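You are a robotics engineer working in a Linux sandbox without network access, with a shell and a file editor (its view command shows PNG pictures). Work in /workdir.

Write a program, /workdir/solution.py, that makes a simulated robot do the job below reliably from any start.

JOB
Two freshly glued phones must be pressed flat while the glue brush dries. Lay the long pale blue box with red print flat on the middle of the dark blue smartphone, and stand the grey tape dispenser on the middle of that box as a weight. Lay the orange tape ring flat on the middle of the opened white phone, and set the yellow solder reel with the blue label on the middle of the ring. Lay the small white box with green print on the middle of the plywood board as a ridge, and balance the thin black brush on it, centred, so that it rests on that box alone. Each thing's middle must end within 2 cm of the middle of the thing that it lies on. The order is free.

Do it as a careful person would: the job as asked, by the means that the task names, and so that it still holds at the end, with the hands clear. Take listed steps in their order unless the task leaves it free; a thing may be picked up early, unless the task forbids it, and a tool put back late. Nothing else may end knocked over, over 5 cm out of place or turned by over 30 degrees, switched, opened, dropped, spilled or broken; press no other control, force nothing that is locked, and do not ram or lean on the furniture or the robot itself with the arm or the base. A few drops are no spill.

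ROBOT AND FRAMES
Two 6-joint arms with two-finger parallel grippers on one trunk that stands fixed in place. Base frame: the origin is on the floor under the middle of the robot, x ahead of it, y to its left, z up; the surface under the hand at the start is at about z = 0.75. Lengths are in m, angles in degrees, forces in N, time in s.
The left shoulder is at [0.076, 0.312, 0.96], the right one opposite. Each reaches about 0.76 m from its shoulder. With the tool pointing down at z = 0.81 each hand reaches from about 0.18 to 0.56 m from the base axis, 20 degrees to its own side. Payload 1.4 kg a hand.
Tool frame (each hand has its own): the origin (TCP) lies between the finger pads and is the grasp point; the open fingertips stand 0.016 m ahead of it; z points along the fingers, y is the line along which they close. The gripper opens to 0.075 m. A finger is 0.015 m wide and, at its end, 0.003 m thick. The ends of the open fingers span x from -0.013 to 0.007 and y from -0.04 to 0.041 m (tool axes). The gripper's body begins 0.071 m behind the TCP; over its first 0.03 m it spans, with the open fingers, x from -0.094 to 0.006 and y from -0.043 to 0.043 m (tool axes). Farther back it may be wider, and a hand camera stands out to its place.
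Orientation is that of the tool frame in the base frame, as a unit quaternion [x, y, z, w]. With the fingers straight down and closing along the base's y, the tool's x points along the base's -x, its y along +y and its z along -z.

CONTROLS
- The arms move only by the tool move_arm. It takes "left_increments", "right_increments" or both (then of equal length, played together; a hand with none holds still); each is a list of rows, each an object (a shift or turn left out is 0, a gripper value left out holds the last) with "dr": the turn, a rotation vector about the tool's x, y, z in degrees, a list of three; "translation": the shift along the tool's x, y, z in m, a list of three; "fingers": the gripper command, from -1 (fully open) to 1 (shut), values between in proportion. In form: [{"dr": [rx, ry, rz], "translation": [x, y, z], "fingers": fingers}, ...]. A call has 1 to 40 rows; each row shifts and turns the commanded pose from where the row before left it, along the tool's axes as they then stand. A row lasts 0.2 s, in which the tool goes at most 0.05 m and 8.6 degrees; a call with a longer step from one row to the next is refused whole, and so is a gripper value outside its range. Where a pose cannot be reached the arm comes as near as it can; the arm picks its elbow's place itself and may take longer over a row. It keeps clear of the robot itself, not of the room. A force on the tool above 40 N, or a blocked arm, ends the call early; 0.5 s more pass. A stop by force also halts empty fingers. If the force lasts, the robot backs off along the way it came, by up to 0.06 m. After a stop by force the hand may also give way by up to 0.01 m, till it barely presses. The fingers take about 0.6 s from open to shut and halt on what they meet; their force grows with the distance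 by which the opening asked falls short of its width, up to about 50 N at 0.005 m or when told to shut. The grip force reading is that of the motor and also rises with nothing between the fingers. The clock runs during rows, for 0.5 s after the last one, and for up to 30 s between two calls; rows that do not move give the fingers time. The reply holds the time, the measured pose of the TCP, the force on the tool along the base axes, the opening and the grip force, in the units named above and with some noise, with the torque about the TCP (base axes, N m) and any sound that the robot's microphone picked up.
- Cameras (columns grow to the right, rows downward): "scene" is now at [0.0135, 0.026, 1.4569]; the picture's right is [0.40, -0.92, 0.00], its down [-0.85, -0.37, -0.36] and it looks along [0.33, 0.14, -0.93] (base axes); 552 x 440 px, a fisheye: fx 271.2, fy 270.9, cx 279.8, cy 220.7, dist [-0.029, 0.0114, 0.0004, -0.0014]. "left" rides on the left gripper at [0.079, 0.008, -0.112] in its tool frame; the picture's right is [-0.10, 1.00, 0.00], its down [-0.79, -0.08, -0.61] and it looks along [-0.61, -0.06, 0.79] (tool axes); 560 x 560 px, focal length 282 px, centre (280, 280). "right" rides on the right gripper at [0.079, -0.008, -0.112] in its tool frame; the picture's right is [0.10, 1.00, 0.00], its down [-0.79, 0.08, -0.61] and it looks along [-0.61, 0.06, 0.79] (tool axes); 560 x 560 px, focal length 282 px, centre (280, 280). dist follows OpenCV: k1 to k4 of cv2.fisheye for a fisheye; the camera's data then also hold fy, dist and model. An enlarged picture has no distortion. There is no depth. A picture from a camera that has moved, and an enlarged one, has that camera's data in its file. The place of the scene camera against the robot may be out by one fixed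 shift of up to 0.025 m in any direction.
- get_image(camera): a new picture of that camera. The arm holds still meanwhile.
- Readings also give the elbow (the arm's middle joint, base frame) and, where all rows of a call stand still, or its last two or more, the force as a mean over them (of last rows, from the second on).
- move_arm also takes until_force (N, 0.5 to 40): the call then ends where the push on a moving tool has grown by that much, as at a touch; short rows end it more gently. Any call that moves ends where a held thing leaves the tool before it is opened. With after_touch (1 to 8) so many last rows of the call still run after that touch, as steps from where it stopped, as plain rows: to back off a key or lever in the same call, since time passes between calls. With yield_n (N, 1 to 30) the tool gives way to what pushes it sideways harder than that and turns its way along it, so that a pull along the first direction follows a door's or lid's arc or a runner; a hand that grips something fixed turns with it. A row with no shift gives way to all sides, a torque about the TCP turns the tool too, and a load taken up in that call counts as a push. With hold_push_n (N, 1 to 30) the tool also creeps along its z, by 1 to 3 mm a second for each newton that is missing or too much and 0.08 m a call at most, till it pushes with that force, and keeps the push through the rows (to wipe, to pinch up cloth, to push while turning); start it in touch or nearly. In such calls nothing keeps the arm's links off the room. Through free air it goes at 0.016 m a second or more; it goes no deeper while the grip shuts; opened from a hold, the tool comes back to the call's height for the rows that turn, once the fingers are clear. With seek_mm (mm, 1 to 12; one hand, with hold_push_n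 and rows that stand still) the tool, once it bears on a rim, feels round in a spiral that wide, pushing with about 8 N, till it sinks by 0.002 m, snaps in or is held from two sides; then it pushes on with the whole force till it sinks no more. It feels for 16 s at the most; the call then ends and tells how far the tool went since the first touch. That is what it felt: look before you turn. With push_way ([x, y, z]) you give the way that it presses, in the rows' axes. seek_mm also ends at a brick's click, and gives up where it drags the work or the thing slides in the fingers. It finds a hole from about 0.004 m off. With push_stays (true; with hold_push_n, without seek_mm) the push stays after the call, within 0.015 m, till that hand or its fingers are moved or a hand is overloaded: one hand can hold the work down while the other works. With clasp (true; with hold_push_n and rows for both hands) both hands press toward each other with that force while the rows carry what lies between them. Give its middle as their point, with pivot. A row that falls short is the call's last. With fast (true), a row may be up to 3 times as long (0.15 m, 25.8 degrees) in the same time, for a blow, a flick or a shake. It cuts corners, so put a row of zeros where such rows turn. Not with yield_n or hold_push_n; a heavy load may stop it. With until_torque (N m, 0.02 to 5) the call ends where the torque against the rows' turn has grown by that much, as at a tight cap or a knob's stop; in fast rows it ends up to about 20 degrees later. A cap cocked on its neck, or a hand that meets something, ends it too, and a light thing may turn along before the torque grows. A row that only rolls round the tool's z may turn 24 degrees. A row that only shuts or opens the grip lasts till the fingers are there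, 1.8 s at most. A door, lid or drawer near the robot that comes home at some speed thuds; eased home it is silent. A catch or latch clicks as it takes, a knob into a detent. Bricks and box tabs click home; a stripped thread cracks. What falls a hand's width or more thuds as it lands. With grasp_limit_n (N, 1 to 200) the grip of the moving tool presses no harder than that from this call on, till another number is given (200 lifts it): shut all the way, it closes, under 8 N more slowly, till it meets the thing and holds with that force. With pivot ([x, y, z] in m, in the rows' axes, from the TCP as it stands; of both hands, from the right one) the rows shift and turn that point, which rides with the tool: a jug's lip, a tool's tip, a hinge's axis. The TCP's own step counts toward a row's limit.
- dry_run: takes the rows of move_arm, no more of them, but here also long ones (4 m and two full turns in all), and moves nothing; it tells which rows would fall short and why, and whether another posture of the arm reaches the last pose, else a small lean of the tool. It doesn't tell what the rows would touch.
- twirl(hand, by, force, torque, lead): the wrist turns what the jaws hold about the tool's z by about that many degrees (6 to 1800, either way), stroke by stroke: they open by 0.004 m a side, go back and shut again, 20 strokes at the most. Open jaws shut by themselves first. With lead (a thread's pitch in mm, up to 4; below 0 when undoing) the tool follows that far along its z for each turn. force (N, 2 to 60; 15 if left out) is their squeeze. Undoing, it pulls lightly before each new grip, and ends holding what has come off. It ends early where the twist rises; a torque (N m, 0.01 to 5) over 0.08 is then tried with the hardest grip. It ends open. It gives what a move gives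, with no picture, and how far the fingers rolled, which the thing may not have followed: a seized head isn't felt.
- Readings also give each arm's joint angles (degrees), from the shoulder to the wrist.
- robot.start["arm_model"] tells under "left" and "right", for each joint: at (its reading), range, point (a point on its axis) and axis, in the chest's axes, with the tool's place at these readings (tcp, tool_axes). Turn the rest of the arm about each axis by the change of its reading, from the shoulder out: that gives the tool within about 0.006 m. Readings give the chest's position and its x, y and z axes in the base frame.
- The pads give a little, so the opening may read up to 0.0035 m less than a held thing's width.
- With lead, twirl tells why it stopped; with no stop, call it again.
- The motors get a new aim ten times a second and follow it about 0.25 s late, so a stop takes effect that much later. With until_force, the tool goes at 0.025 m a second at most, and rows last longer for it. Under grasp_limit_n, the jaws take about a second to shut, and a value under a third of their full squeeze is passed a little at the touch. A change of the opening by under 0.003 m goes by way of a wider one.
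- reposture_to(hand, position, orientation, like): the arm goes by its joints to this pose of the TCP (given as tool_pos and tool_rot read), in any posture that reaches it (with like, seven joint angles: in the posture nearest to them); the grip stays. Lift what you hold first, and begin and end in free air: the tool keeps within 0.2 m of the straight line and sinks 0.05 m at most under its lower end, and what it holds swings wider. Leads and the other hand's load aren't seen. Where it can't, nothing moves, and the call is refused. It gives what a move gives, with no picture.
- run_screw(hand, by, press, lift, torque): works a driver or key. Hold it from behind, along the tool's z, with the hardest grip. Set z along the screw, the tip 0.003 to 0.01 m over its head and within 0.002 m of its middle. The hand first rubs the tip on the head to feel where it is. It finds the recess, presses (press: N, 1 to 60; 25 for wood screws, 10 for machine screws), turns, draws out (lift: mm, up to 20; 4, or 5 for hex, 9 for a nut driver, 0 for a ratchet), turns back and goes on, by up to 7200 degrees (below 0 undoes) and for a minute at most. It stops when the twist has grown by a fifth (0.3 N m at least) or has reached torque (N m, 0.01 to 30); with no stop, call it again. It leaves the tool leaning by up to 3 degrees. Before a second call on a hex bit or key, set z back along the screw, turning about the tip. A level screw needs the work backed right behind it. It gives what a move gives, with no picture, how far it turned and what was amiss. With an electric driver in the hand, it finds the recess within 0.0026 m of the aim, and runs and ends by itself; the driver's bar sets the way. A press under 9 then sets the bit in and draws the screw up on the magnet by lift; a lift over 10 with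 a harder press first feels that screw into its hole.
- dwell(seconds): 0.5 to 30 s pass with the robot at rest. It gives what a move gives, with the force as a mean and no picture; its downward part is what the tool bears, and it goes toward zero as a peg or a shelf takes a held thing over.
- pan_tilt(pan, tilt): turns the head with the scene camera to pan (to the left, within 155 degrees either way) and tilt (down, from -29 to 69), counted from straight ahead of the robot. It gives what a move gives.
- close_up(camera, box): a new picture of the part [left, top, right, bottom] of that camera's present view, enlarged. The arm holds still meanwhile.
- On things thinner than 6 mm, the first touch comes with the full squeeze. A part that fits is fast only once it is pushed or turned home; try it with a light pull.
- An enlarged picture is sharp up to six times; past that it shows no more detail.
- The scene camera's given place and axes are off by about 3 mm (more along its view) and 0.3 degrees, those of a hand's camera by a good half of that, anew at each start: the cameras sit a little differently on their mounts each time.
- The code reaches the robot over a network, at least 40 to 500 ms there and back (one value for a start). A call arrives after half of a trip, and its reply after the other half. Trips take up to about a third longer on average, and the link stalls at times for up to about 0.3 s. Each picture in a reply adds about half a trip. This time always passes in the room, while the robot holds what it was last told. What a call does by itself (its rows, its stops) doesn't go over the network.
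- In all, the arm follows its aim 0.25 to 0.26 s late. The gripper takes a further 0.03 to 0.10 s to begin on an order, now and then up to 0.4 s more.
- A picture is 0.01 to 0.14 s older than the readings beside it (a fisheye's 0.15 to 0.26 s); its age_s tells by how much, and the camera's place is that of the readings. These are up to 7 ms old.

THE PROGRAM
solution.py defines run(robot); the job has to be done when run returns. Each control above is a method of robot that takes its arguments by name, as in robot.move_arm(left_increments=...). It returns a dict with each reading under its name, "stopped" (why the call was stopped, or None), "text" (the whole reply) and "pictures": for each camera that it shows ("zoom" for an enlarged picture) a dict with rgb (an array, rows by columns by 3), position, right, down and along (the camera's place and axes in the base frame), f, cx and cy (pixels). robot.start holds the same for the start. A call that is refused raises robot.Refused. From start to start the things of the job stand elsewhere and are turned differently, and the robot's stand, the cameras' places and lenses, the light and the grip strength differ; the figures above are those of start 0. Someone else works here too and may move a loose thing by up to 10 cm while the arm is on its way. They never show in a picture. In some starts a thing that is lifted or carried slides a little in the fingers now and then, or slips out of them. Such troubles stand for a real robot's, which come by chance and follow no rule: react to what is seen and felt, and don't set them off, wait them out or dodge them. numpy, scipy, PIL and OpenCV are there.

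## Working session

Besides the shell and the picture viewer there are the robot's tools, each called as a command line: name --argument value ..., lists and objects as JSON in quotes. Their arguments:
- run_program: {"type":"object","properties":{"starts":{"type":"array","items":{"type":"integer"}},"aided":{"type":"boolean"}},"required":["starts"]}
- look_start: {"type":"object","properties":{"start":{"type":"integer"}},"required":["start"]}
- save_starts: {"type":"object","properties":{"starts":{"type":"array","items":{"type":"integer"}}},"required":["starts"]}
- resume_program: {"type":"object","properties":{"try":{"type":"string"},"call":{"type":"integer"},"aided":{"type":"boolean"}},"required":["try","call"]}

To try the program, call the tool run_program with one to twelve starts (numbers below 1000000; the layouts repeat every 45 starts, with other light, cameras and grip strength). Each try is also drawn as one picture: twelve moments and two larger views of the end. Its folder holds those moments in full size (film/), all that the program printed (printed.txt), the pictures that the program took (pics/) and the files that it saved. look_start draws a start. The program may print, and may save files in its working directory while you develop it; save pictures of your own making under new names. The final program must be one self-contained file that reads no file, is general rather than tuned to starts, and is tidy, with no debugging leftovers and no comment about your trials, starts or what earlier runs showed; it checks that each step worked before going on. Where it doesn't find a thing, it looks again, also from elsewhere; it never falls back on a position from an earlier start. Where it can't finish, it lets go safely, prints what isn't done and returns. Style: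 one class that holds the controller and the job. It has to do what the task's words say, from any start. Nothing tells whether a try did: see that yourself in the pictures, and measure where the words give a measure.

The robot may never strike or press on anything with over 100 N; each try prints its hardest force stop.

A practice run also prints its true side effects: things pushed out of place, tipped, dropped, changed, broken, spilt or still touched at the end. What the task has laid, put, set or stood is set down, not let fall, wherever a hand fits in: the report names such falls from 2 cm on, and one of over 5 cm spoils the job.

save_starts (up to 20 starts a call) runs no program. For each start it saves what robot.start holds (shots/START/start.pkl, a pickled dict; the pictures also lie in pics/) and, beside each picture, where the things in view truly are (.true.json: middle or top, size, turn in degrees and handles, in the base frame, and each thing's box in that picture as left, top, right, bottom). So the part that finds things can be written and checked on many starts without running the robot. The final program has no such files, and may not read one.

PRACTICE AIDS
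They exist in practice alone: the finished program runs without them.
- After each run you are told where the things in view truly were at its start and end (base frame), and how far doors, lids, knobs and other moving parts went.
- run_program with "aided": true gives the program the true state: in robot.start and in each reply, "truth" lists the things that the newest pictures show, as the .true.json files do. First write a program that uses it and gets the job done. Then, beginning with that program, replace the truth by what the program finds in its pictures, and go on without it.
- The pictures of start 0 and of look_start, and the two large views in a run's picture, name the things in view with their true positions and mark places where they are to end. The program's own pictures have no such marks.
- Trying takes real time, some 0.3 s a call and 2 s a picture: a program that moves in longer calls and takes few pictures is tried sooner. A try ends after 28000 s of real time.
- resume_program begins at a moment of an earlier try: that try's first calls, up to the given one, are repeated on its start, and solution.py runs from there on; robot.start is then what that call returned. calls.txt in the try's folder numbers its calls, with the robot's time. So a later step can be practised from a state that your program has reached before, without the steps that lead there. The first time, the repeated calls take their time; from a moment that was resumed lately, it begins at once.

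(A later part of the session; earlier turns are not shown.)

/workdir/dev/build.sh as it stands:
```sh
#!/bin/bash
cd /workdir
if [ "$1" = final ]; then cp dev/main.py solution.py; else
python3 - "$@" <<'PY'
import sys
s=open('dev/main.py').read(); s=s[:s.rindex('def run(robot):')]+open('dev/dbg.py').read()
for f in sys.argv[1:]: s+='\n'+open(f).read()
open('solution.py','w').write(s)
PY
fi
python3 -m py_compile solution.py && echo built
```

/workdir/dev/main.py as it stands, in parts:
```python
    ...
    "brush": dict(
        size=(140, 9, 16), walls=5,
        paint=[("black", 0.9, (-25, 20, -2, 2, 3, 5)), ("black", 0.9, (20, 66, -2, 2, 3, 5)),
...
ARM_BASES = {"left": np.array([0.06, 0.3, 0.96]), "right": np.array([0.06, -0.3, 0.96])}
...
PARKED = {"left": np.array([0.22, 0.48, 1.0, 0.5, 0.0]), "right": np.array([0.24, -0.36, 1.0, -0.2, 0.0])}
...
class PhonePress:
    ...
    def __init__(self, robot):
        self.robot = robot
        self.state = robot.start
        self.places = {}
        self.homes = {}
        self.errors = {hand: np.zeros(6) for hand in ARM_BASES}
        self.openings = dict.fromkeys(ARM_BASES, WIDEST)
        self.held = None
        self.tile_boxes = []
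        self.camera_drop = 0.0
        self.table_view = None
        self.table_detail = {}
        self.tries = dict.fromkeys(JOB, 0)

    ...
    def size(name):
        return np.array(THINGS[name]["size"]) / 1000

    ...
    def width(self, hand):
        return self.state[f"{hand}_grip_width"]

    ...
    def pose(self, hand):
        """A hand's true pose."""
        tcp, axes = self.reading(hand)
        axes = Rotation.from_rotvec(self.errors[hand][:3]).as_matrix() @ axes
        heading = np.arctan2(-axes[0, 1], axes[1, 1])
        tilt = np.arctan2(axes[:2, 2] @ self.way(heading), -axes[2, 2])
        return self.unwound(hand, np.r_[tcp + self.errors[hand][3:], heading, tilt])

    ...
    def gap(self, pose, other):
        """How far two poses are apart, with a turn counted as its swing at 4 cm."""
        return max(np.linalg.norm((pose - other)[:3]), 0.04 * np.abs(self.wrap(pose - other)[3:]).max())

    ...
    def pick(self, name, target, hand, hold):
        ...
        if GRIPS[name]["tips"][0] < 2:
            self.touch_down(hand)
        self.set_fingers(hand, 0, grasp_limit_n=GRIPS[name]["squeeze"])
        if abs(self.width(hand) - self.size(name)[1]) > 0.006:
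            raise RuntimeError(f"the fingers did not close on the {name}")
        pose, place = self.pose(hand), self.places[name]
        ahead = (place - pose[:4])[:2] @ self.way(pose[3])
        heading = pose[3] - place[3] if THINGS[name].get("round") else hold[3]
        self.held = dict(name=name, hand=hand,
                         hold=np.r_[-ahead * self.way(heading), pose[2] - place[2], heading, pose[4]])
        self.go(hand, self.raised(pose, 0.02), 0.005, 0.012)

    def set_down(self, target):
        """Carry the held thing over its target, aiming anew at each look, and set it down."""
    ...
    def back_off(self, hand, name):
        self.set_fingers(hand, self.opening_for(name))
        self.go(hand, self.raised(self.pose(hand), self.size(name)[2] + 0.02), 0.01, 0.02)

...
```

```bash
cd /workdir; cat runs/010_start4/dbg.txt | cut -c1-230
```

```text
  2   3.9     go left [220 480 1000 29 0] off [-4 -1 1 0 0] calls 2 slack 0.5 F [-3.5 -3.2 -2.6]
  4   8.0     go right [240 -360 1000 -11 0] off [-3 -0 0 0 -0] calls 2 slack 0.5 F [-1.9  1.3 -0.8]
 12   9.5 SURVEY drop 9 real 35 dispenser [372 377 750 0]; reel [565 -191 750 33]; blue box [419 242 750 90]; white box [452 -195 750 89]; smartphone [508 161 750 270]; white phone [530 -60 750 90]; board [310 44 750 348]; ring [6
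 12   9.5    miss {} missing []
 12   9.5 TRANSFER ring
 12   9.5   plan ring white phone 0.11 left [610 136 768 333 30]
 13  27.3     fingers 72 -> 72.0 0.1 [0 0 0 -0 -0]
 16  33.6     go left [610 136 858 -27 30] off [2 -1 4 0 1] calls 3 slack 1.1 F [ 5.9 -1.3  1.7]
 17  33.6   look left [166, 236, 244] (array([-0.7,  0.6,  1.4]), array([-1.7, -3. ,  0.8]))
 17  33.6    track ring True score 1.90 seen 1.00 fit [-0 0 0 0] moved [-0 0 0 0] 
 17  33.6   plan ring white phone 0.11 left [610 136 768 333 30]
 21  39.3     go left [610 136 797 -27 30] off [-1 1 -3 0 -0] calls 4 slack 1.7 F [-5.   1.2  0.2]
 22  39.3   look left [70, 129, 144] (array([-0.8,  0.7,  1. ]), array([-2.4, -5.5,  0.1]))
 22  39.3    track ring True score 1.88 seen 1.00 fit [0 0 0 3] moved [0 0 0 3] 
 22  39.3   plan ring white phone 0.22 left [610 136 768 336 30]
 24  43.0     go left [610 136 770 336 30] off [0 0 -2 0 0] calls 2 slack 1.9 F [ 8.3 -1.8  1.7]
 25  44.9     touch [-0 -0 -1 -0 -0] F [ 1.7 -0.8  5.3]
 26  47.7     fingers 0 -> 49.8 16.9 [2 -1 0 0 1]
 29  51.8     go left [613 135 788 -24 31] off [1 1 1 0 -0] calls 3 slack 1.8 F [ 6.3 -1.7 -1.1]
 30  53.3     go left [613 136 795 -24 30] off [1 -0 -1 -0 0] calls 1 slack 1.7 F [-0.4  0.6 -1.5]
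 35  61.1     go left [528 -58 795 -30 31] off [-1 0 -2 0 -0] calls 5 slack 1.2 F [-4.8  3.   0.2]
 36  61.1   look left [39, 81, 91] (array([-0.4,  1. ,  1.1]), array([-2.1, -4.9, -0.9]))
 36  61.1    track white phone True score 1.73 seen 0.78 fit [0 1 0 0] moved [0 1 0 0] 
 38  64.6     go left [528 -58 780 -30 31] off [0 1 -1 0 -0] calls 2 slack 1.4 F [0.  0.5 2. ]
 39  66.4     touch [1 -2 -1 -0 1] F [ 1.1 -0.9  2.4]
 40  67.9     fingers 72 -> 71.6 0.1 [-0 1 -2 -0 -0]
 42  70.6     go left [529 -58 807 -30 31] off [0 -0 2 0 0] calls 2 slack 1.3 F [-4.8  2.7 -1.6]
 43  72.0     go left [529 -59 874 -30 31] off [-1 0 1 -0 0] calls 1 slack 0.5 F [-7.   5.4 -2.7]
 46  78.1     go left [220 480 1000 29 0] off [-2 0 -1 -0 -0] calls 3 slack 0.6 F [-4.  -4.4 -2.4]
 52  78.1 SURVEY drop 9 real 116 dispenser [372 377 750 0]; reel [565 -191 750 33]; blue box [419 242 750 90]; white box [452 -195 750 89]; smartphone [508 161 750 270]; white phone [530 -60 750 90]; board [308 44 750 348]; ring [
 52  78.1    miss {'ring': 0.7} missing []
 52  78.1 TRANSFER reel
 52  78.1   plan reel ring 0.02 right [564 -191 770 383 15]
 53  83.3     fingers 72 -> 72.0 0.1 [0 0 0 -0 -0]
 55  87.3     go right [564 -191 860 23 15] off [4 -0 5 -0 1] calls 2 slack 0.7 F [-13.   -3.2  -2.4]
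 56  87.3   look right [156, 234, 250] (array([ 0.4, -0.4, -0.5]), array([  0.1, -13.7,   0.6]))
 56  87.3    track reel True score 1.90 seen 1.00 fit [0 0 0 0] moved [0 0 0 0] 
 56  87.3   plan reel ring 0.19 right [562 -192 770 383 20]
 60  93.2     go right [562 -192 811 23 20] off [2 1 3 0 1] calls 4 slack 2.2 F [ 7.4  1.6 -1.7]
 61  93.2   look right [92, 151, 165] (array([ 0.3, -0.4, -0.5]), array([ -0.5, -13.1,  -0.9]))
 61  93.2    track reel True score 1.90 seen 1.00 fit [0 0 0 0] moved [0 0 0 0] 
 61  93.2   plan reel ring 0.02 right [562 -192 770 383 20]
 63  97.8     go right [562 -192 772 383 20] off [-1 -1 -1 -0 -0] calls 2 slack 2.5 F [-4.6 -1.4  1.1]
 64 100.3     fingers 0 -> 50.6 22.5 [-0 1 -0 0 -0]
 66 103.1     go right [561 -192 791 23 20] off [-2 0 -3 0 -0] calls 2 slack 2.4 F [-7.  -2.5 -2.4]
 67 104.5     go right [559 -191 806 23 19] off [1 -1 -1 0 0] calls 1 slack 2.2 F [ 0.9  0.3 -2.4]
 69 107.6     go right [521 -64 810 20 20] off [-1 -0 -2 -0 -1] calls 2 slack 1.8 F [ 2.3  0.5 -0.5]
 70 107.6   look right [62, 110, 115] (array([ 0.3, -0.2, -0.4]), array([ -0.9, -12.1,  -1.8]))
 70 107.6    track ring True score 1.42 seen 0.28 fit [0 -1 0 0] moved [0 0 0 0] search 1.46 0.28 [0 -1 0 -33]
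 74 113.8     go right [521 -64 795 380 20] off [1 0 2 0 0] calls 4 slack 2.0 F [-5.  -3.6 -2.6]
 75 115.6     touch [2 1 -7 -0 1] F [-5.4 -3.5  1.7]
 76 117.0     fingers 72 -> 72.3 0.0 [0 -0 0 0 0]
 78 119.6     go right [524 -63 837 20 20] off [1 -0 1 -0 -0] calls 2 slack 1.5 F [ 7.3  3.8 -0.8]
 79 121.1     go right [525 -63 847 20 20] off [-1 1 -2 0 -0] calls 1 slack 1.3 F [-1.1 -1.  -2.9]
 81 125.1     go right [240 -360 1000 -11 0] off [-4 -2 0 -1 -0] calls 2 slack 0.4 F [ 1.5 -0.4  0.1]
 87 125.1    track ring True score 1.09 seen 0.08 fit [-2 1 0 17] moved [0 0 0 0] 
 87 125.1 SURVEY drop 9 real 166 dispenser [372 377 750 0]; reel [526 -59 769 30]; blue box [419 242 750 90]; white box [452 -195 750 89]; smartphone [508 161 750 270]; white phone [530 -60 750 90]; board [307 44 750 348]; ring [5
 87 125.1    miss {'ring': 0.7, 'reel': 3.9} missing []
 87 125.1 TRANSFER white box
 87 125.1   plan white box board 0.30 right [452 -196 773 89 15]
 88 130.4     fingers 60 -> 59.9 0.1 [-1 1 0 0 -0]
 90 135.7     go right [452 -196 863 89 15] off [2 1 3 0 0] calls 2 slack 2.6 F [-8.1 -1.3 -1.3]
 91 135.7   look right [165, 265, 270] (array([ 0. , -0.5, -0.7]), array([  0. , -11.4,   2. ]))
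 91 135.7    track white box True score 1.87 seen 1.00 fit [-2 0 0 1] moved [-2 0 0 1] 
 91 135.7   plan white box board 0.33 right [450 -196 773 90 15]
 95 141.7     go right [450 -196 815 90 15] off [0 1 -0 0 0] calls 4 slack 3.5 F [ 3.   0.9 -0.4]
 96 141.7   look right [119, 213, 229] (array([ 0. , -0.4, -0.4]), array([-0.7, -9.9,  1.5]))
 96 141.7    track white box True score 1.93 seen 1.00 fit [0 0 0 0] moved [0 0 0 0] 
 96 141.7   plan white box board 0.31 right [450 -196 773 90 15]
 98 146.2     go right [450 -196 775 90 15] off [-0 0 -1 -0 0] calls 2 slack 3.6 F [-4.3 -1.4  2.5]
 99 149.0     fingers 0 -> 39.1 17.0 [-1 -1 -1 0 -0]
101 151.6     go right [449 -197 793 90 15] off [0 0 1 -0 0] calls 2 slack 3.6 F [ 0.9  0.2 -2.7]
104 156.8     go right [307 43 802 78 15] off [1 1 1 -0 -0] calls 3 slack 4.5 F [-0.5 -1.   1.3]
105 156.8   look right [4, 13, 22] (array([-0.2, -0.5, -0.6]), array([-1.6, -8.9, -3.9]))
105 156.8    track board True score 1.35 seen 0.75 fit [0 3 0 -0] moved [0 3 0 -0] search 1.24 0.74 [-3 3 0 -0]
107 160.8     go right [307 45 787 437 15] off [0 1 -0 -0 0] calls 2 slack 4.6 F [-0.3  0.6  1.6]
108 162.6     touch [-0 -0 -3 0 -0] F [-0.9 -0.3  3.5]
109 164.5     fingers 60 -> 60.0 0.0 [-0 -0 0 0 0]
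111 166.9     go right [306 46 835 77 15] off [0 -0 -0 0 -0] calls 2 slack 3.9 F [-0.1 -1.3 -1.6]
112 168.4     go right [307 46 841 77 15] off [-0 1 2 0 0] calls 1 slack 3.7 F [ 4.   4.4 -1. ]
114 173.6     go right [240 -360 1000 -11 0] off [-5 -2 2 -1 0] calls 2 slack 0.4 F [-4.2  1.4 -4.3]
120 173.6    track ring True score 1.09 seen 0.08 fit [-2 1 0 17] moved [0 0 0 0] 
120 173.6 SURVEY drop 9 real 221 dispenser [372 377 750 0]; reel [526 -59 769 30]; blue box [419 242 750 90]; white box [305 46 759 78]; smartphone [508 161 750 270]; white phone [530 -60 750 90]; board [307 44 750 348]; ring [530
120 173.6    miss {'ring': 0.7, 'reel': 3.9, 'white box': 2.2} missing []
120 173.6 TRANSFER brush
120 173.6   plan brush white box 0.23 right [376 -308 767 0 15]
121 180.6     fingers 29 -> 30.0 0.0 [0 1 0 0 -0]
122 182.6     go right [376 -308 857 -0 15] off [2 -1 3 -0 0] calls 1 slack 3.8 F [ 0.8 -0.5  1.1]
123 182.6   look right [208, 321, 318] (array([ 0.8, -0.8, -0.3]), array([ -3.4, -13.2,   2. ]))
123 182.6    track brush True score 1.38 seen 1.00 fit [3 -1 0 1] moved [3 -1 0 1] search 1.37 1.00 [1 -0 0 1]
123 182.6   plan brush white box 0.25 right [378 -308 767 1 15]
127 190.5     go right [378 -308 801 1 15] off [0 -1 -0 -0 -0] calls 4 slack 3.9 F [ 0.4  0.2 -0.1]
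128 190.5   look right [128, 223, 255] (array([ 0.7, -0.8, -0.4]), array([ -3.4, -12.5,   1.5]))
128 190.5    track brush True score 1.24 seen 1.00 fit [-4 0 0 0] moved [-4 0 0 0] search 1.24 1.00 [1 0 0 0]
128 190.5   plan brush white box 0.23 right [375 -308 767 1 15]
130 196.3     go right [375 -308 769 1 15] off [0 0 -1 0 -0] calls 2 slack 3.8 F [ 2.8 -0.2  0. ]
131 198.2     touch [1 -0 -2 -0 0] F [0.5 0.2 5.9]
132 200.6     fingers 0 -> 10.1 20.6 [1 1 0 0 0]
134 203.3     go right [377 -308 787 1 15] off [1 0 0 0 0] calls 2 slack 3.8 F [ 2.7 -0.4 -3.2]
135 204.7     go right [378 -307 824 1 15] off [-2 -1 -1 0 0] calls 1 slack 3.9 F [-0.6  0.2 -3.8]
138 210.9     go right [306 46 826 -12 15] off [2 1 1 -0 -0] calls 3 slack 3.1 F [-1.  -3.5  1.5]
139 210.9   look right [129, 192, 206] (array([-0.1, -0.4, -0.5]), array([ -3.6, -11.8,  -3.1]))
139 210.9    track white box True score 1.62 seen 0.69 fit [0 1 0 0] moved [0 1 0 0] 
143 216.6     go right [306 47 811 348 15] off [-2 -3 -4 -0 -0] calls 4 slack 3.4 F [ 0.6  1.2 -1.9]
144 218.4     touch [1 2 -1 -0 0] F [2.5 2.7 3.4]
145 220.3     fingers 29 -> 29.2 0.1 [0 -1 0 -0 -0]
147 222.9     go right [305 45 843 -12 15] off [1 1 1 0 0] calls 2 slack 2.9 F [ 5.   7.4 -1. ]
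148 224.3     go right [306 46 857 -12 15] off [-0 -1 -1 0 0] calls 1 slack 2.6 F [-2.  -4.4 -2.5]
150 228.4     go right [240 -360 1000 -11 0] off [-1 -2 -1 0 -0] calls 2 slack 0.4 F [-0.3  0.6 -0.6]
156 228.4    track brush True score 1.29 seen 1.00 fit [-2 3 0 -1] moved [-2 3 0 -1] search 1.29 1.00 [4 1 0 360]
156 228.4    track ring True score 1.09 seen 0.08 fit [-2 1 0 17] moved [0 0 0 0] 
156 228.4 SURVEY drop 9 real 297 dispenser [372 377 750 0]; reel [526 -59 769 30]; blue box [419 242 750 90]; white box [305 48 759 78]; smartphone [508 161 750 270]; white phone [530 -60 750 90]; board [307 44 750 348]; ring [530
156 228.4    miss {'ring': 0.7, 'reel': 3.9, 'white box': 4.2, 'brush': 2.4} missing []
156 228.4 TRANSFER blue box
156 228.4   plan blue box smartphone 0.54 left [419 244 772 270 15]
157 236.0     fingers 70 -> 69.7 0.0 [-0 0 0 0 0]
160 242.2     go left [419 244 862 -90 15] off [-3 -1 -2 -0 0] calls 3 slack 2.8 F [-5.1  0.5 -0.3]
161 242.2   look left [143, 235, 244] (array([-0.2,  0.5,  1.8]), array([-1.6, -2.8,  3.6]))
161 242.2    track blue box True score 1.94 seen 1.00 fit [-2 0 0 0] moved [-2 0 0 0] 
161 242.2   plan blue box smartphone 0.54 left [417 244 772 270 15]
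163 246.2     go left [417 244 809 -90 15] off [1 -1 -0 -0 -0] calls 2 slack 2.8 F [ 3.3 -0.5  0.6]
164 246.2   look left [73, 146, 174] (array([-0.2,  0.5,  1.7]), array([-1.4, -2.9,  3.1]))
164 246.2    track blue box True score 1.84 seen 1.00 fit [1 -1 0 1] moved [1 -1 0 1] 
164 246.2   plan blue box smartphone 0.58 left [418 243 772 271 15]
165 248.8     go left [418 243 774 271 15] off [-1 -0 1 -1 -0] calls 1 slack 2.9 F [0.  0.1 1.9]
166 251.5     fingers 0 -> 48.7 18.1 [-1 0 -3 0 0]
168 253.9     go left [415 243 792 -89 15] off [0 0 1 0 -0] calls 2 slack 2.9 F [ 1.9  0.2 -1.3]
170 257.0     go left [508 162 801 -90 15] off [0 -1 -0 0 -0] calls 2 slack 2.9 F [-5.2  1.4 -0.1]
171 257.0   look left [55, 122, 125] (array([-0.1,  0.7,  1.7]), array([-0.6, -2.4,  2.2]))
171 257.0    track smartphone True score 1.60 seen 0.38 fit [-5 -2 0 -3] moved [-5 -2 0 -3] 
175 262.6     go left [503 160 786 627 15] off [1 0 1 -1 -0] calls 4 slack 3.2 F [ 0.7 -0.3  2.8]
176 264.5     touch [-0 -0 -0 0 0] F [ 1.3 -0.3  4.3]
177 265.9     fingers 70 -> 70.0 0.0 [-4 -1 -5 0 1]
179 268.3     go left [500 160 826 -93 16] off [-1 -1 0 -0 0] calls 2 slack 2.6 F [ 4.6 -0.4 -2.3]
180 269.8     go left [499 159 874 -94 16] off [0 -0 -0 -0 0] calls 1 slack 1.9 F [-0.5  0.2 -2.1]
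183 276.1     go left [220 480 1000 29 0] off [-5 -3 0 -0 -0] calls 3 slack 0.6 F [-3.5 -5.1 -4. ]
189 276.1    track brush True score 1.31 seen 1.00 fit [0 0 0 0] moved [0 0 0 0] search 1.31 1.00 [0 0 0 360]
189 276.1    track ring True score 1.08 seen 0.07 fit [-2 -1 0 14] moved [0 0 0 0] 
189 276.1 SURVEY drop 9 real 363 dispenser [372 377 750 0]; reel [526 -59 769 30]; blue box [499 160 759 -273]; white box [305 48 759 78]; smartphone [506 162 750 273]; white phone [530 -60 750 90]; board [307 44 750 348]; ring [5
189 276.1    miss {'ring': 0.7, 'reel': 3.9, 'white box': 4.0, 'brush': 2.4, 'blue box': 7.4} missing []
189 276.1 TRANSFER dispenser
189 276.1   plan dispenser blue box 0.43 left [371 377 780 0 15]
190 283.3     fingers 75 -> 74.9 0.0 [0 1 0 0 0]
191 285.3     go left [371 377 874 -0 15] off [3 4 4 1 0] calls 1 slack 3.8 F [1.2 1.2 0.9]
192 286.8     go left [371 377 870 -0 15] off [-0 2 -0 0 0] calls 1 slack 3.8 F [0.3 0.2 1.2]
193 286.8   look left [154, 250, 252] (array([-0.8, -0.1,  1.6]), array([-4.5, -3.9,  3.8]))
193 286.8    track dispenser True score 1.53 seen 1.00 fit [1 -2 0 0] moved [1 -2 0 0] 
193 286.8   plan dispenser blue box 0.45 left [372 375 780 0 15]
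196 291.6     go left [372 375 857 0 15] off [-1 0 -1 0 -0] calls 3 slack 3.9 F [-2.2 -0.1  0.4]
197 291.6   look left [136, 234, 239] (array([-0.8, -0.1,  1.5]), array([-4.4, -4.3,  3.2]))
197 291.6    track dispenser True score 1.54 seen 1.00 fit [0 0 0 0] moved [0 0 0 0] 
197 291.6   plan dispenser blue box 0.43 left [372 375 780 0 15]
199 297.1     go left [372 375 782 0 15] off [-0 -0 -0 0 0] calls 2 slack 3.9 F [-0.1 -0.1  2. ]
200 298.6     fingers 0 -> 57.9 60.3 [-0 1 0 -0 -0]
203 302.3     go left [371 375 802 1 15] off [-3 -1 -1 0 -1] calls 3 slack 3.9 F [-1.3 -0.7 -8.1]
204 303.7     go left [368 374 834 1 14] off [1 1 -1 0 0] calls 1 slack 3.9 F [ 3.6  0.2 -8.6]
206 309.0     go left [499 162 835 -93 15] off [2 1 0 -0 -1] calls 2 slack 2.3 F [-8.9  2.8 -6.3]
207 309.0   look left [101, 169, 180] (array([-0.1,  0.8,  1.7]), array([-0.8, -2.7,  1.8]))
207 309.0    track blue box True score 0.70 seen 0.00 fit [0 0 0 0] moved [0 0 0 0] 
211 315.0     go left [499 162 820 -93 15] off [-4 1 -4 0 -0] calls 4 slack 2.8 F [ 1.  -0.9 -8.1]
212 316.9     touch [4 -1 -1 -0 0] F [ 6.  -0.7 -3.7]
213 318.3     fingers 75 -> 74.7 0.2 [5 -2 6 -0 0]
214 320.4     go left [504 160 914 -92 16] off [1 0 1 0 -0] calls 1 slack 1.0 F [-2.9  0.  -2.8]
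217 326.7     go left [220 480 1000 29 0] off [-4 -2 1 -0 0] calls 3 slack 0.6 F [-1.6 -3.2 -3.9]
223 326.7    track brush True score 1.31 seen 1.00 fit [0 1 0 0] moved [0 1 0 0] search 1.31 1.00 [0 0 0 361]
223 326.7    track ring True score 1.08 seen 0.07 fit [-2 -1 0 14] moved [0 0 0 0] 
223 326.7 SURVEY drop 9 real 427 dispenser [498 161 783 -94]; reel [526 -59 769 30]; blue box [499 160 759 -273]; white box [305 48 759 78]; smartphone [506 162 750 273]; white phone [530 -60 750 90]; board [307 44 750 348]; ring 
223 326.7    miss {'ring': 0.7, 'reel': 3.9, 'white box': 4.0, 'brush': 2.5, 'blue box': 7.4, 'dispenser': 1.6} missing []
```

View /workdir/runs/010_start4/film.png

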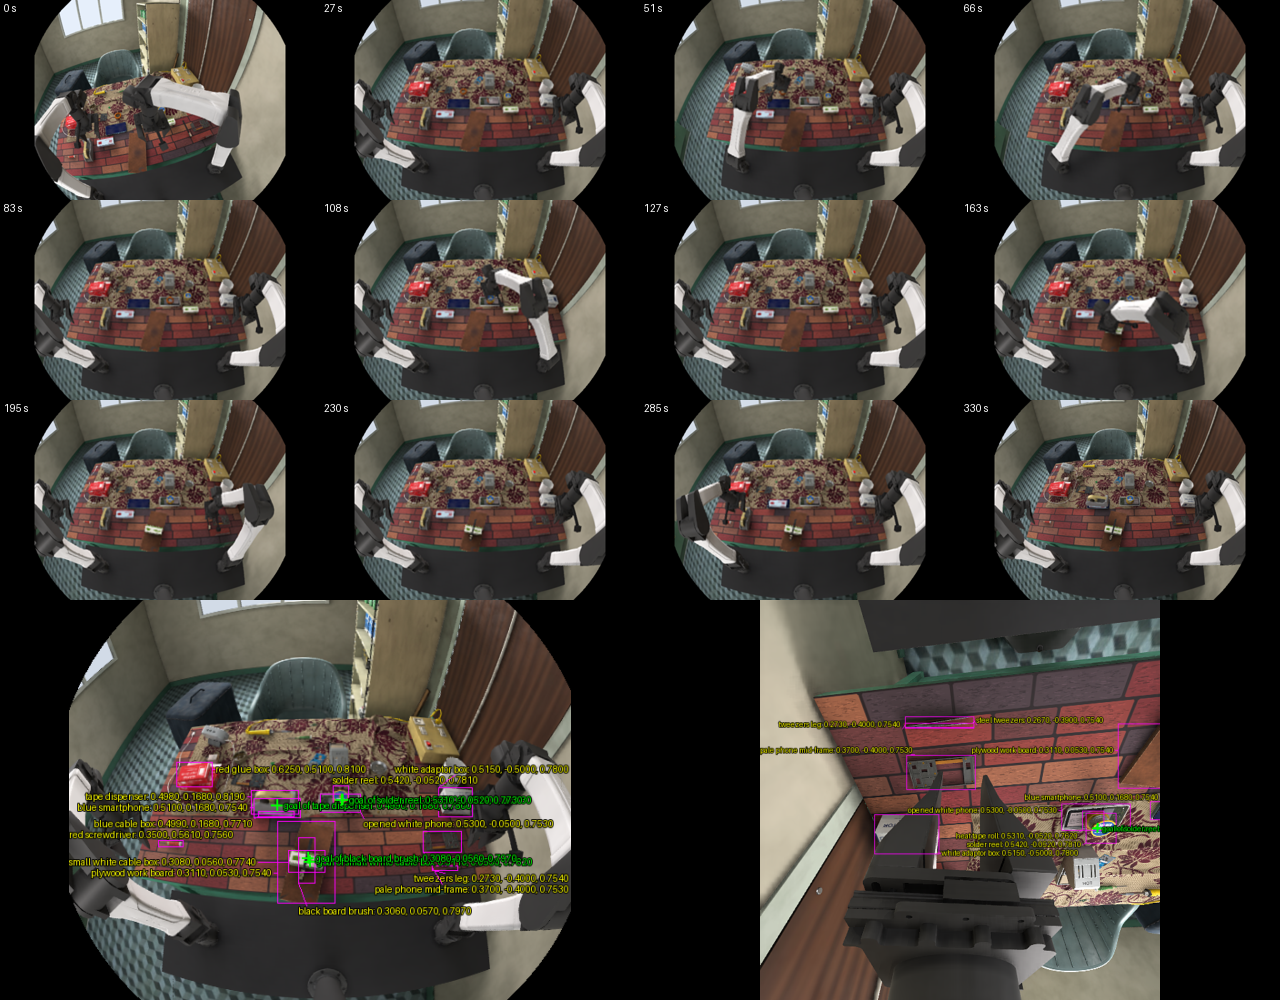

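```bash
cd /workdir && python3 - <<'EOF'
s=open('dev/main.py').read()
s=s.replace('''        self.held = None
        for hand in ARM_BASES:
            if self.gap(self.pose(hand), PARKED[hand]) > 0.05:
                self.back_off(hand, name)
''','''        if self.held and self.width(self.held["hand"]) > self.size(name)[1] - 0.006:
            try:
                return self.set_down(self.held["origin"])
            except RuntimeError as trouble:
                print(f"Trouble putting the {name} back: {trouble}.")
        self.held = None
        for hand in ARM_BASES:
            if self.gap(self.pose(hand), PARKED[hand]) > 0.05:
                self.back_off(hand, name)
''')
s=s.replace('''self.held = dict(name=name, hand=hand,
''','''self.held = dict(name=name, hand=hand, origin=place,
''')
s=s.replace("size=(140, 9, 16), walls=5","size=(140, 10, 16), walls=5")
open('dev/main.py','w').write(s)
EOF
dev/build.sh
```

```text
built
```

run_program --starts '[136,137,138,140,142,144]'

```text
start 136: the program ran to its end; ended at 372 s after 306 calls; force stops 0; side effects: none; picture: runs/011_start136/film.png
truly, at the start (base frame, m): blue cable box middle [0.436, 0.276, 0.762], turned 90.0 degrees; blue smartphone middle [0.56, 0.117, 0.754], turned 180.0 degrees; tape dispenser middle [0.399, 0.404, 0.786], turned -180.0 degrees; heat tape roll middle [0.649, -0.092, 0.756], turned -88.0 degrees; opened white phone middle [0.58, -0.1, 0.753], turned 90.0 degrees; solder reel middle [0.63, -0.231, 0.763], turned 90.0 degrees; small white cable box middle [0.44, -0.097, 0.765], turned 90.0 degrees; plywood work board middle [0.358, 0.034, 0.754], turned -4.0 degrees; black board brush middle [0.478, -0.29, 0.758], turned 180.0 degrees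; red screwdriver middle [0.4, 0.511, 0.756], turned 90.0 degrees; phone battery middle [0.58, -0.128, 0.754], turned 91.0 degrees; steel tweezers middle [0.317, -0.44, 0.754], turned 90.0 degrees; tweezers leg middle [0.323, -0.45, 0.754], turned to -0.0 degrees (shut 0.0, open 5.0); pale phone mid-frame middle [0.42, -0.45, 0.753], turned 90.0 degrees
truly, at the end (base frame, m): blue cable box middle [0.542, 0.123, 0.771], turned 139.0 degrees; blue smartphone middle [0.56, 0.117, 0.754], turned -180.0 degrees; tape dispenser middle [0.575, 0.105, 0.819], turned 138.0 degrees; heat tape roll middle [0.587, -0.101, 0.762], turned -85.0 degrees; opened white phone middle [0.58, -0.1, 0.753], turned 90.0 degrees; solder reel middle [0.597, -0.101, 0.781], turned 95.0 degrees; small white cable box middle [0.362, 0.028, 0.774], turned 116.0 degrees; plywood work board middle [0.358, 0.034, 0.754], turned -4.0 degrees; black board brush middle [0.362, 0.034, 0.797], turned -153.0 degrees; steel tweezers middle [0.317, -0.44, 0.754], turned 90.0 degrees; tweezers leg middle [0.323, -0.45, 0.754], turned to -0.0 degrees (shut 0.0, open 5.0); red screwdriver middle [0.4, 0.511, 0.756], turned 90.0 degrees; pale phone mid-frame middle [0.42, -0.45, 0.753], turned 90.0 degrees
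truly, parts that move: tweezers leg turns from 0 (shut) to 5 (open) degrees: -0 at the start, -0 to -0 on the way, -0 at the end; near board screw turns from 0 (shut) to 360 (open) degrees: 0 at the start, 0 to 0 on the way, 0 at the end; far board screw turns from 0 (shut) to 360 (open) degrees: 0 at the start, 0 to 0 on the way, 0 at the end; phone louder key slides from 0 (shut) to 1 (open) mm: -0 at the start, -0 to -0 on the way, -0 at the end; phone quieter key slides from 0 (shut) to 1 (open) mm: -0 at the start, -0 to -0 on the way, -0 at the end
The job is done.

start 137: the program ran to its end; ended at 431 s after 293 calls; force stops 0; side effects: none; picture: runs/011_start137/film.png
truly, at the start (base frame, m): blue cable box middle [0.341, 0.103, 0.762], turned 90.0 degrees; blue smartphone middle [0.56, 0.067, 0.754], turned 180.0 degrees; tape dispenser middle [0.4, 0.314, 0.786], turned -180.0 degrees; heat tape roll middle [0.663, -0.025, 0.756], turned 145.0 degrees; opened white phone middle [0.58, -0.15, 0.753], turned 90.0 degrees; solder reel middle [0.63, -0.281, 0.763], turned 90.0 degrees; small white cable box middle [0.339, -0.362, 0.765], turned 90.0 degrees; plywood work board middle [0.323, -0.117, 0.754], turned -102.0 degrees; black board brush middle [0.437, -0.293, 0.758], turned 180.0 degrees; phone battery middle [0.58, -0.178, 0.754], turned 91.0 degrees; steel tweezers middle [0.317, -0.49, 0.754], turned 90.0 degrees; tweezers leg middle [0.323, -0.5, 0.754], turned to -0.0 degrees (shut 0.0, open 5.0); dark phone mid-frame middle [0.69, 0.195, 0.753], turned 82.0 degrees; pale phone mid-frame middle [0.42, -0.5, 0.753], turned 90.0 degrees
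truly, at the end (base frame, m): blue cable box middle [0.545, 0.078, 0.771], turned 97.0 degrees; blue smartphone middle [0.56, 0.067, 0.754], turned -180.0 degrees; tape dispenser middle [0.563, 0.05, 0.819], turned 100.0 degrees; heat tape roll middle [0.663, -0.025, 0.756], turned 145.0 degrees; opened white phone middle [0.58, -0.15, 0.753], turned 90.0 degrees; solder reel middle [0.63, -0.281, 0.763], turned 90.0 degrees; small white cable box middle [0.322, -0.116, 0.774], turned -163.0 degrees; plywood work board middle [0.323, -0.117, 0.754], turned -102.0 degrees; black board brush middle [0.322, -0.114, 0.797], turned -72.0 degrees; steel tweezers middle [0.317, -0.49, 0.754], turned 90.0 degrees; tweezers leg middle [0.323, -0.5, 0.754], turned to -0.0 degrees (shut 0.0, open 5.0); red screwdriver middle [0.4, 0.461, 0.756], turned 90.0 degrees; pale phone mid-frame middle [0.42, -0.5, 0.753], turned 90.0 degrees
truly, parts that move: tweezers leg turns from 0 (shut) to 5 (open) degrees: -0 at the start, -0 to -0 on the way, -0 at the end; near board screw turns from 0 (shut) to 360 (open) degrees: 0 at the start, 0 to 0 on the way, 0 at the end; phone power key slides from 0 (shut) to 1 (open) mm: -0 at the start, -0 to -0 on the way, -0 at the end; phone quieter key slides from 0 (shut) to 1 (open) mm: -0 at the start, -0 to -0 on the way, -0 at the end; phone louder key slides from 0 (shut) to 1 (open) mm: -0 at the start, -0 to -0 on the way, -0 at the end
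Trouble with the ring: the right hand cannot take the ring from where it is.
Trouble with the ring: no hand can bring the ring to its place.
Trouble with the ring: no hand can bring the ring to its place.
Trouble with the ring: no hand can bring the ring to its place.
Not done: the ring is not on the middle of the white phone; the reel is not on the middle of the ring.

start 138: the program ran to its end; ended at 473 s after 333 calls; force stops 0; side effects: none; picture: runs/011_start138/film.png
truly, at the start (base frame, m): blue cable box middle [0.414, 0.269, 0.762], turned 90.0 degrees; blue smartphone middle [0.56, 0.168, 0.754], turned -180.0 degrees; tape dispenser middle [0.453, 0.371, 0.786], turned -180.0 degrees; heat tape roll middle [0.649, 0.035, 0.756], turned -77.0 degrees; opened white phone middle [0.58, -0.05, 0.753], turned 90.0 degrees; solder reel middle [0.63, -0.181, 0.763], turned 90.0 degrees; small white cable box middle [0.367, -0.154, 0.765], turned 90.0 degrees; plywood work board middle [0.371, -0.011, 0.754], turned -5.0 degrees; black board brush middle [0.4, -0.265, 0.758], turned -180.0 degrees; red screwdriver middle [0.4, 0.561, 0.756], turned 90.0 degrees; phone battery middle [0.58, -0.078, 0.754], turned 92.0 degrees; dark phone mid-frame middle [0.69, 0.295, 0.753], turned 82.0 degrees; steel tweezers middle [0.317, -0.39, 0.754], turned 90.0 degrees; tweezers leg middle [0.323, -0.4, 0.754], turned to -0.0 degrees (shut 0.0, open 5.0); pale phone mid-frame middle [0.42, -0.4, 0.753], turned 90.0 degrees
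truly, at the end (base frame, m): blue cable box middle [0.561, 0.162, 0.771], turned 100.0 degrees; blue smartphone middle [0.56, 0.168, 0.754], turned -180.0 degrees; tape dispenser middle [0.562, 0.16, 0.819], turned 99.0 degrees; heat tape roll middle [0.584, -0.052, 0.762], turned -79.0 degrees; opened white phone middle [0.58, -0.05, 0.753], turned 90.0 degrees; solder reel middle [0.598, -0.047, 0.781], turned 90.0 degrees; small white cable box middle [0.374, -0.013, 0.774], turned 125.0 degrees; plywood work board middle [0.371, -0.011, 0.754], turned -5.0 degrees; black board brush middle [0.4, -0.265, 0.758], turned -180.0 degrees; steel tweezers middle [0.317, -0.39, 0.754], turned 90.0 degrees; tweezers leg middle [0.323, -0.4, 0.754], turned to -0.0 degrees (shut 0.0, open 5.0); pale phone mid-frame middle [0.42, -0.4, 0.753], turned 90.0 degrees; red screwdriver middle [0.4, 0.561, 0.756], turned 90.0 degrees; white adaptor box middle [0.565, -0.5, 0.78], turned 86.0 degrees
truly, parts that move: tweezers leg turns from 0 (shut) to 5 (open) degrees: -0 at the start, -0 to -0 on the way, -0 at the end; near board screw turns from 0 (shut) to 360 (open) degrees: 0 at the start, 0 to 0 on the way, 0 at the end; far board screw turns from 0 (shut) to 360 (open) degrees: 0 at the start, 0 to 0 on the way, 0 at the end; phone louder key slides from 0 (shut) to 1 (open) mm: -0 at the start, -0 to -0 on the way, -0 at the end; phone quieter key slides from 0 (shut) to 1 (open) mm: -0 at the start, -0 to -0 on the way, -0 at the end; phone power key slides from 0 (shut) to 1 (open) mm: -0 at the start, -0 to -0 on the way, -0 at the end
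Trouble with the white box: the left hand's picture does not fit the map.
Trouble with the brush: the brush is not where it was.
Trouble with the brush: the brush is not where it was.
Trouble with the brush: the brush is not where it was.
Trouble with the brush: the brush is not where it was.
Not done: the brush is not on the middle of the white box.

start 140: the program ran to its end; ended at 289 s after 242 calls; force stops 0; side effects: none; picture: runs/011_start140/film.png
truly, at the start (base frame, m): blue cable box middle [0.365, 0.283, 0.762], turned 90.0 degrees; blue smartphone middle [0.56, 0.117, 0.754], turned 180.0 degrees; tape dispenser middle [0.418, 0.408, 0.786], turned -180.0 degrees; heat tape roll middle [0.658, 0.115, 0.756], turned 114.0 degrees; opened white phone middle [0.58, -0.1, 0.753], turned 90.0 degrees; solder reel middle [0.63, -0.231, 0.763], turned 90.0 degrees; small white cable box middle [0.337, -0.241, 0.765], turned 90.0 degrees; plywood work board middle [0.399, 0.014, 0.754], turned -115.0 degrees; black board brush middle [0.424, -0.351, 0.758], turned 180.0 degrees; phone battery middle [0.58, -0.128, 0.754], turned 91.0 degrees; red screwdriver middle [0.4, 0.511, 0.756], turned 90.0 degrees; dark phone mid-frame middle [0.69, 0.245, 0.753], turned 82.0 degrees; steel tweezers middle [0.317, -0.44, 0.754], turned 90.0 degrees; tweezers leg middle [0.323, -0.45, 0.754], turned to -0.0 degrees (shut 0.0, open 5.0); pale phone mid-frame middle [0.42, -0.45, 0.753], turned 90.0 degrees; red glue box middle [0.675, 0.46, 0.81], turned 95.0 degrees
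truly, at the end (base frame, m): blue cable box middle [0.561, 0.112, 0.771], turned 100.0 degrees; blue smartphone middle [0.56, 0.118, 0.754], turned -180.0 degrees; tape dispenser middle [0.563, 0.115, 0.819], turned 111.0 degrees; heat tape roll middle [0.583, -0.105, 0.762], turned 116.0 degrees; opened white phone middle [0.58, -0.1, 0.753], turned 90.0 degrees; solder reel middle [0.597, -0.107, 0.781], turned 96.0 degrees; small white cable box middle [0.404, 0.014, 0.774], turned 65.0 degrees; plywood work board middle [0.399, 0.014, 0.754], turned -115.0 degrees; black board brush middle [0.401, 0.015, 0.797], turned 155.0 degrees; steel tweezers middle [0.317, -0.44, 0.754], turned 90.0 degrees; tweezers leg middle [0.323, -0.45, 0.754], turned to -0.0 degrees (shut 0.0, open 5.0); red screwdriver middle [0.4, 0.511, 0.756], turned 90.0 degrees; pale phone mid-frame middle [0.42, -0.45, 0.753], turned 90.0 degrees; white adaptor box middle [0.565, -0.55, 0.78], turned 86.0 degrees
truly, parts that move: tweezers leg turns from 0 (shut) to 5 (open) degrees: -0 at the start, -0 to -0 on the way, -0 at the end; near board screw turns from 0 (shut) to 360 (open) degrees: 0 at the start, 0 to 0 on the way, 0 at the end; far board screw turns from 0 (shut) to 360 (open) degrees: 0 at the start, 0 to 0 on the way, 0 at the end; phone louder key slides from 0 (shut) to 1 (open) mm: -0 at the start, -0 to -0 on the way, -0 at the end; phone quieter key slides from 0 (shut) to 1 (open) mm: -0 at the start, -0 to -0 on the way, -0 at the end; phone power key slides from 0 (shut) to 1 (open) mm: -0 at the start, -0 to -0 on the way, -0 at the end
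The job is done.

start 142: the program ran to its end; ended at 405 s after 299 calls; force stops 0; side effects: none; picture: runs/011_start142/film.png
truly, at the start (base frame, m): blue cable box middle [0.344, 0.158, 0.762], turned 90.0 degrees; blue smartphone middle [0.56, 0.117, 0.754], turned 180.0 degrees; tape dispenser middle [0.472, 0.245, 0.786], turned -180.0 degrees; heat tape roll middle [0.673, 0.097, 0.756], turned 94.0 degrees; opened white phone middle [0.58, -0.1, 0.753], turned 90.0 degrees; solder reel middle [0.63, -0.231, 0.763], turned 90.0 degrees; small white cable box middle [0.48, -0.179, 0.765], turned 90.0 degrees; plywood work board middle [0.327, -0.07, 0.754], turned -88.0 degrees; black board brush middle [0.521, -0.319, 0.758], turned 180.0 degrees; phone battery middle [0.58, -0.128, 0.754], turned 91.0 degrees; pale phone mid-frame middle [0.42, -0.45, 0.753], turned 90.0 degrees; steel parts dish middle [0.742, -0.262, 0.757], turned 90.0 degrees; iron stand middle [0.783, -0.103, 0.792], turned 90.0 degrees
truly, at the end (base frame, m): blue cable box middle [0.562, 0.111, 0.771], turned 90.0 degrees; blue smartphone middle [0.56, 0.117, 0.754], turned -180.0 degrees; tape dispenser middle [0.561, 0.112, 0.819], turned 91.0 degrees; heat tape roll middle [0.582, -0.103, 0.762], turned 83.0 degrees; opened white phone middle [0.58, -0.1, 0.753], turned 90.0 degrees; solder reel middle [0.594, -0.104, 0.781], turned 87.0 degrees; small white cable box middle [0.328, -0.064, 0.774], turned 62.0 degrees; plywood work board middle [0.327, -0.07, 0.754], turned -88.0 degrees; black board brush middle [0.521, -0.319, 0.758], turned 180.0 degrees; steel tweezers middle [0.317, -0.44, 0.754], turned 90.0 degrees; tweezers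 leg middle [0.323, -0.45, 0.754], turned to -0.0 degrees (shut 0.0, open 5.0); red screwdriver middle [0.4, 0.511, 0.756], turned 90.0 degrees; pale phone mid-frame middle [0.42, -0.45, 0.753], turned 90.0 degrees; white adaptor box middle [0.565, -0.55, 0.78], turned 86.0 degrees
truly, parts that move: tweezers leg turns from 0 (shut) to 5 (open) degrees: -0 at the start, -0 to -0 on the way, -0 at the end; far board screw turns from 0 (shut) to 360 (open) degrees: 0 at the start, 0 to 0 on the way, 0 at the end; near board screw turns from 0 (shut) to 360 (open) degrees: 0 at the start, 0 to 0 on the way, 0 at the end; phone power key slides from 0 (shut) to 1 (open) mm: -0 at the start, -0 to -0 on the way, -0 at the end; phone quieter key slides from 0 (shut) to 1 (open) mm: -0 at the start, -0 to -0 on the way, -0 at the end; phone louder key slides from 0 (shut) to 1 (open) mm: -0 at the start, -0 to -0 on the way, -0 at the end
Trouble with the brush: the brush is not where it was.
Trouble with the brush: the brush is not where it was.
Trouble with the brush: the brush is not where it was.
Trouble with the brush: the right hand cannot take the brush from where it is.
Not done: the brush is not on the middle of the white box.

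start 144: the program ran to its end; ended at 684 s after 436 calls; force stops 0; side effects: none; picture: runs/011_start144/film.png
truly, at the start (base frame, m): blue cable box middle [0.389, 0.235, 0.762], turned 90.0 degrees; blue smartphone middle [0.56, 0.117, 0.754], turned 180.0 degrees; tape dispenser middle [0.539, 0.253, 0.786], turned -180.0 degrees; heat tape roll middle [0.667, 0.083, 0.756], turned 123.0 degrees; opened white phone middle [0.58, -0.1, 0.753], turned 90.0 degrees; solder reel middle [0.63, -0.231, 0.763], turned 90.0 degrees; small white cable box middle [0.355, -0.128, 0.765], turned 90.0 degrees; plywood work board middle [0.45, 0.0, 0.754], turned 90.0 degrees; black board brush middle [0.368, -0.237, 0.758], turned 180.0 degrees; phone battery middle [0.58, -0.128, 0.754], turned 91.0 degrees; red screwdriver middle [0.4, 0.511, 0.756], turned 90.0 degrees; dark phone mid-frame middle [0.69, 0.245, 0.753], turned 82.0 degrees; pale phone mid-frame middle [0.42, -0.45, 0.753], turned 90.0 degrees; red glue box middle [0.675, 0.46, 0.81], turned 95.0 degrees; small green sensor board middle [0.77, 0.16, 0.75], turned 90.0 degrees; red tool kit box middle [0.69, 0.452, 0.771], turned 84.0 degrees
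truly, at the end (base frame, m): blue cable box middle [0.564, 0.121, 0.771], turned 112.0 degrees; blue smartphone middle [0.56, 0.117, 0.754], turned -180.0 degrees; tape dispenser middle [0.566, 0.12, 0.819], turned 113.0 degrees; heat tape roll middle [0.583, -0.104, 0.762], turned 105.0 degrees; opened white phone middle [0.58, -0.1, 0.753], turned 90.0 degrees; solder reel middle [0.598, -0.108, 0.781], turned 93.0 degrees; small white cable box middle [0.454, 0.006, 0.774], turned 130.0 degrees; plywood work board middle [0.45, 0.0, 0.754], turned 90.0 degrees; black board brush middle [0.453, 0.006, 0.797], turned -140.0 degrees; steel tweezers middle [0.317, -0.44, 0.754], turned 90.0 degrees; tweezers leg middle [0.323, -0.45, 0.754], turned to -0.0 degrees (shut 0.0, open 5.0); red screwdriver middle [0.4, 0.511, 0.756], turned 90.0 degrees; pale phone mid-frame middle [0.42, -0.45, 0.753], turned 90.0 degrees; white adaptor box middle [0.565, -0.55, 0.78], turned 86.0 degrees
truly, parts that move: tweezers leg turns from 0 (shut) to 5 (open) degrees: -0 at the start, -0 to -0 on the way, -0 at the end; near board screw turns from 0 (shut) to 360 (open) degrees: 0 at the start, 0 to 0 on the way, 0 at the end; far board screw turns from 0 (shut) to 360 (open) degrees: 0 at the start, 0 to 0 on the way, 0 at the end; phone louder key slides from 0 (shut) to 1 (open) mm: -0 at the start, -0 to -0 on the way, -0 at the end; phone quieter key slides from 0 (shut) to 1 (open) mm: -0 at the start, -0 to -0 on the way, -0 at the end; phone power key slides from 0 (shut) to 1 (open) mm: -0 at the start, -0 to -0 on the way, -0 at the end
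Trouble with the brush: the brush is not where it was.
Trouble with the brush: the brush is not where it was.
Trouble with the brush: the brush is not where it was.
Not done: the brush is not on the middle of the white box.
```

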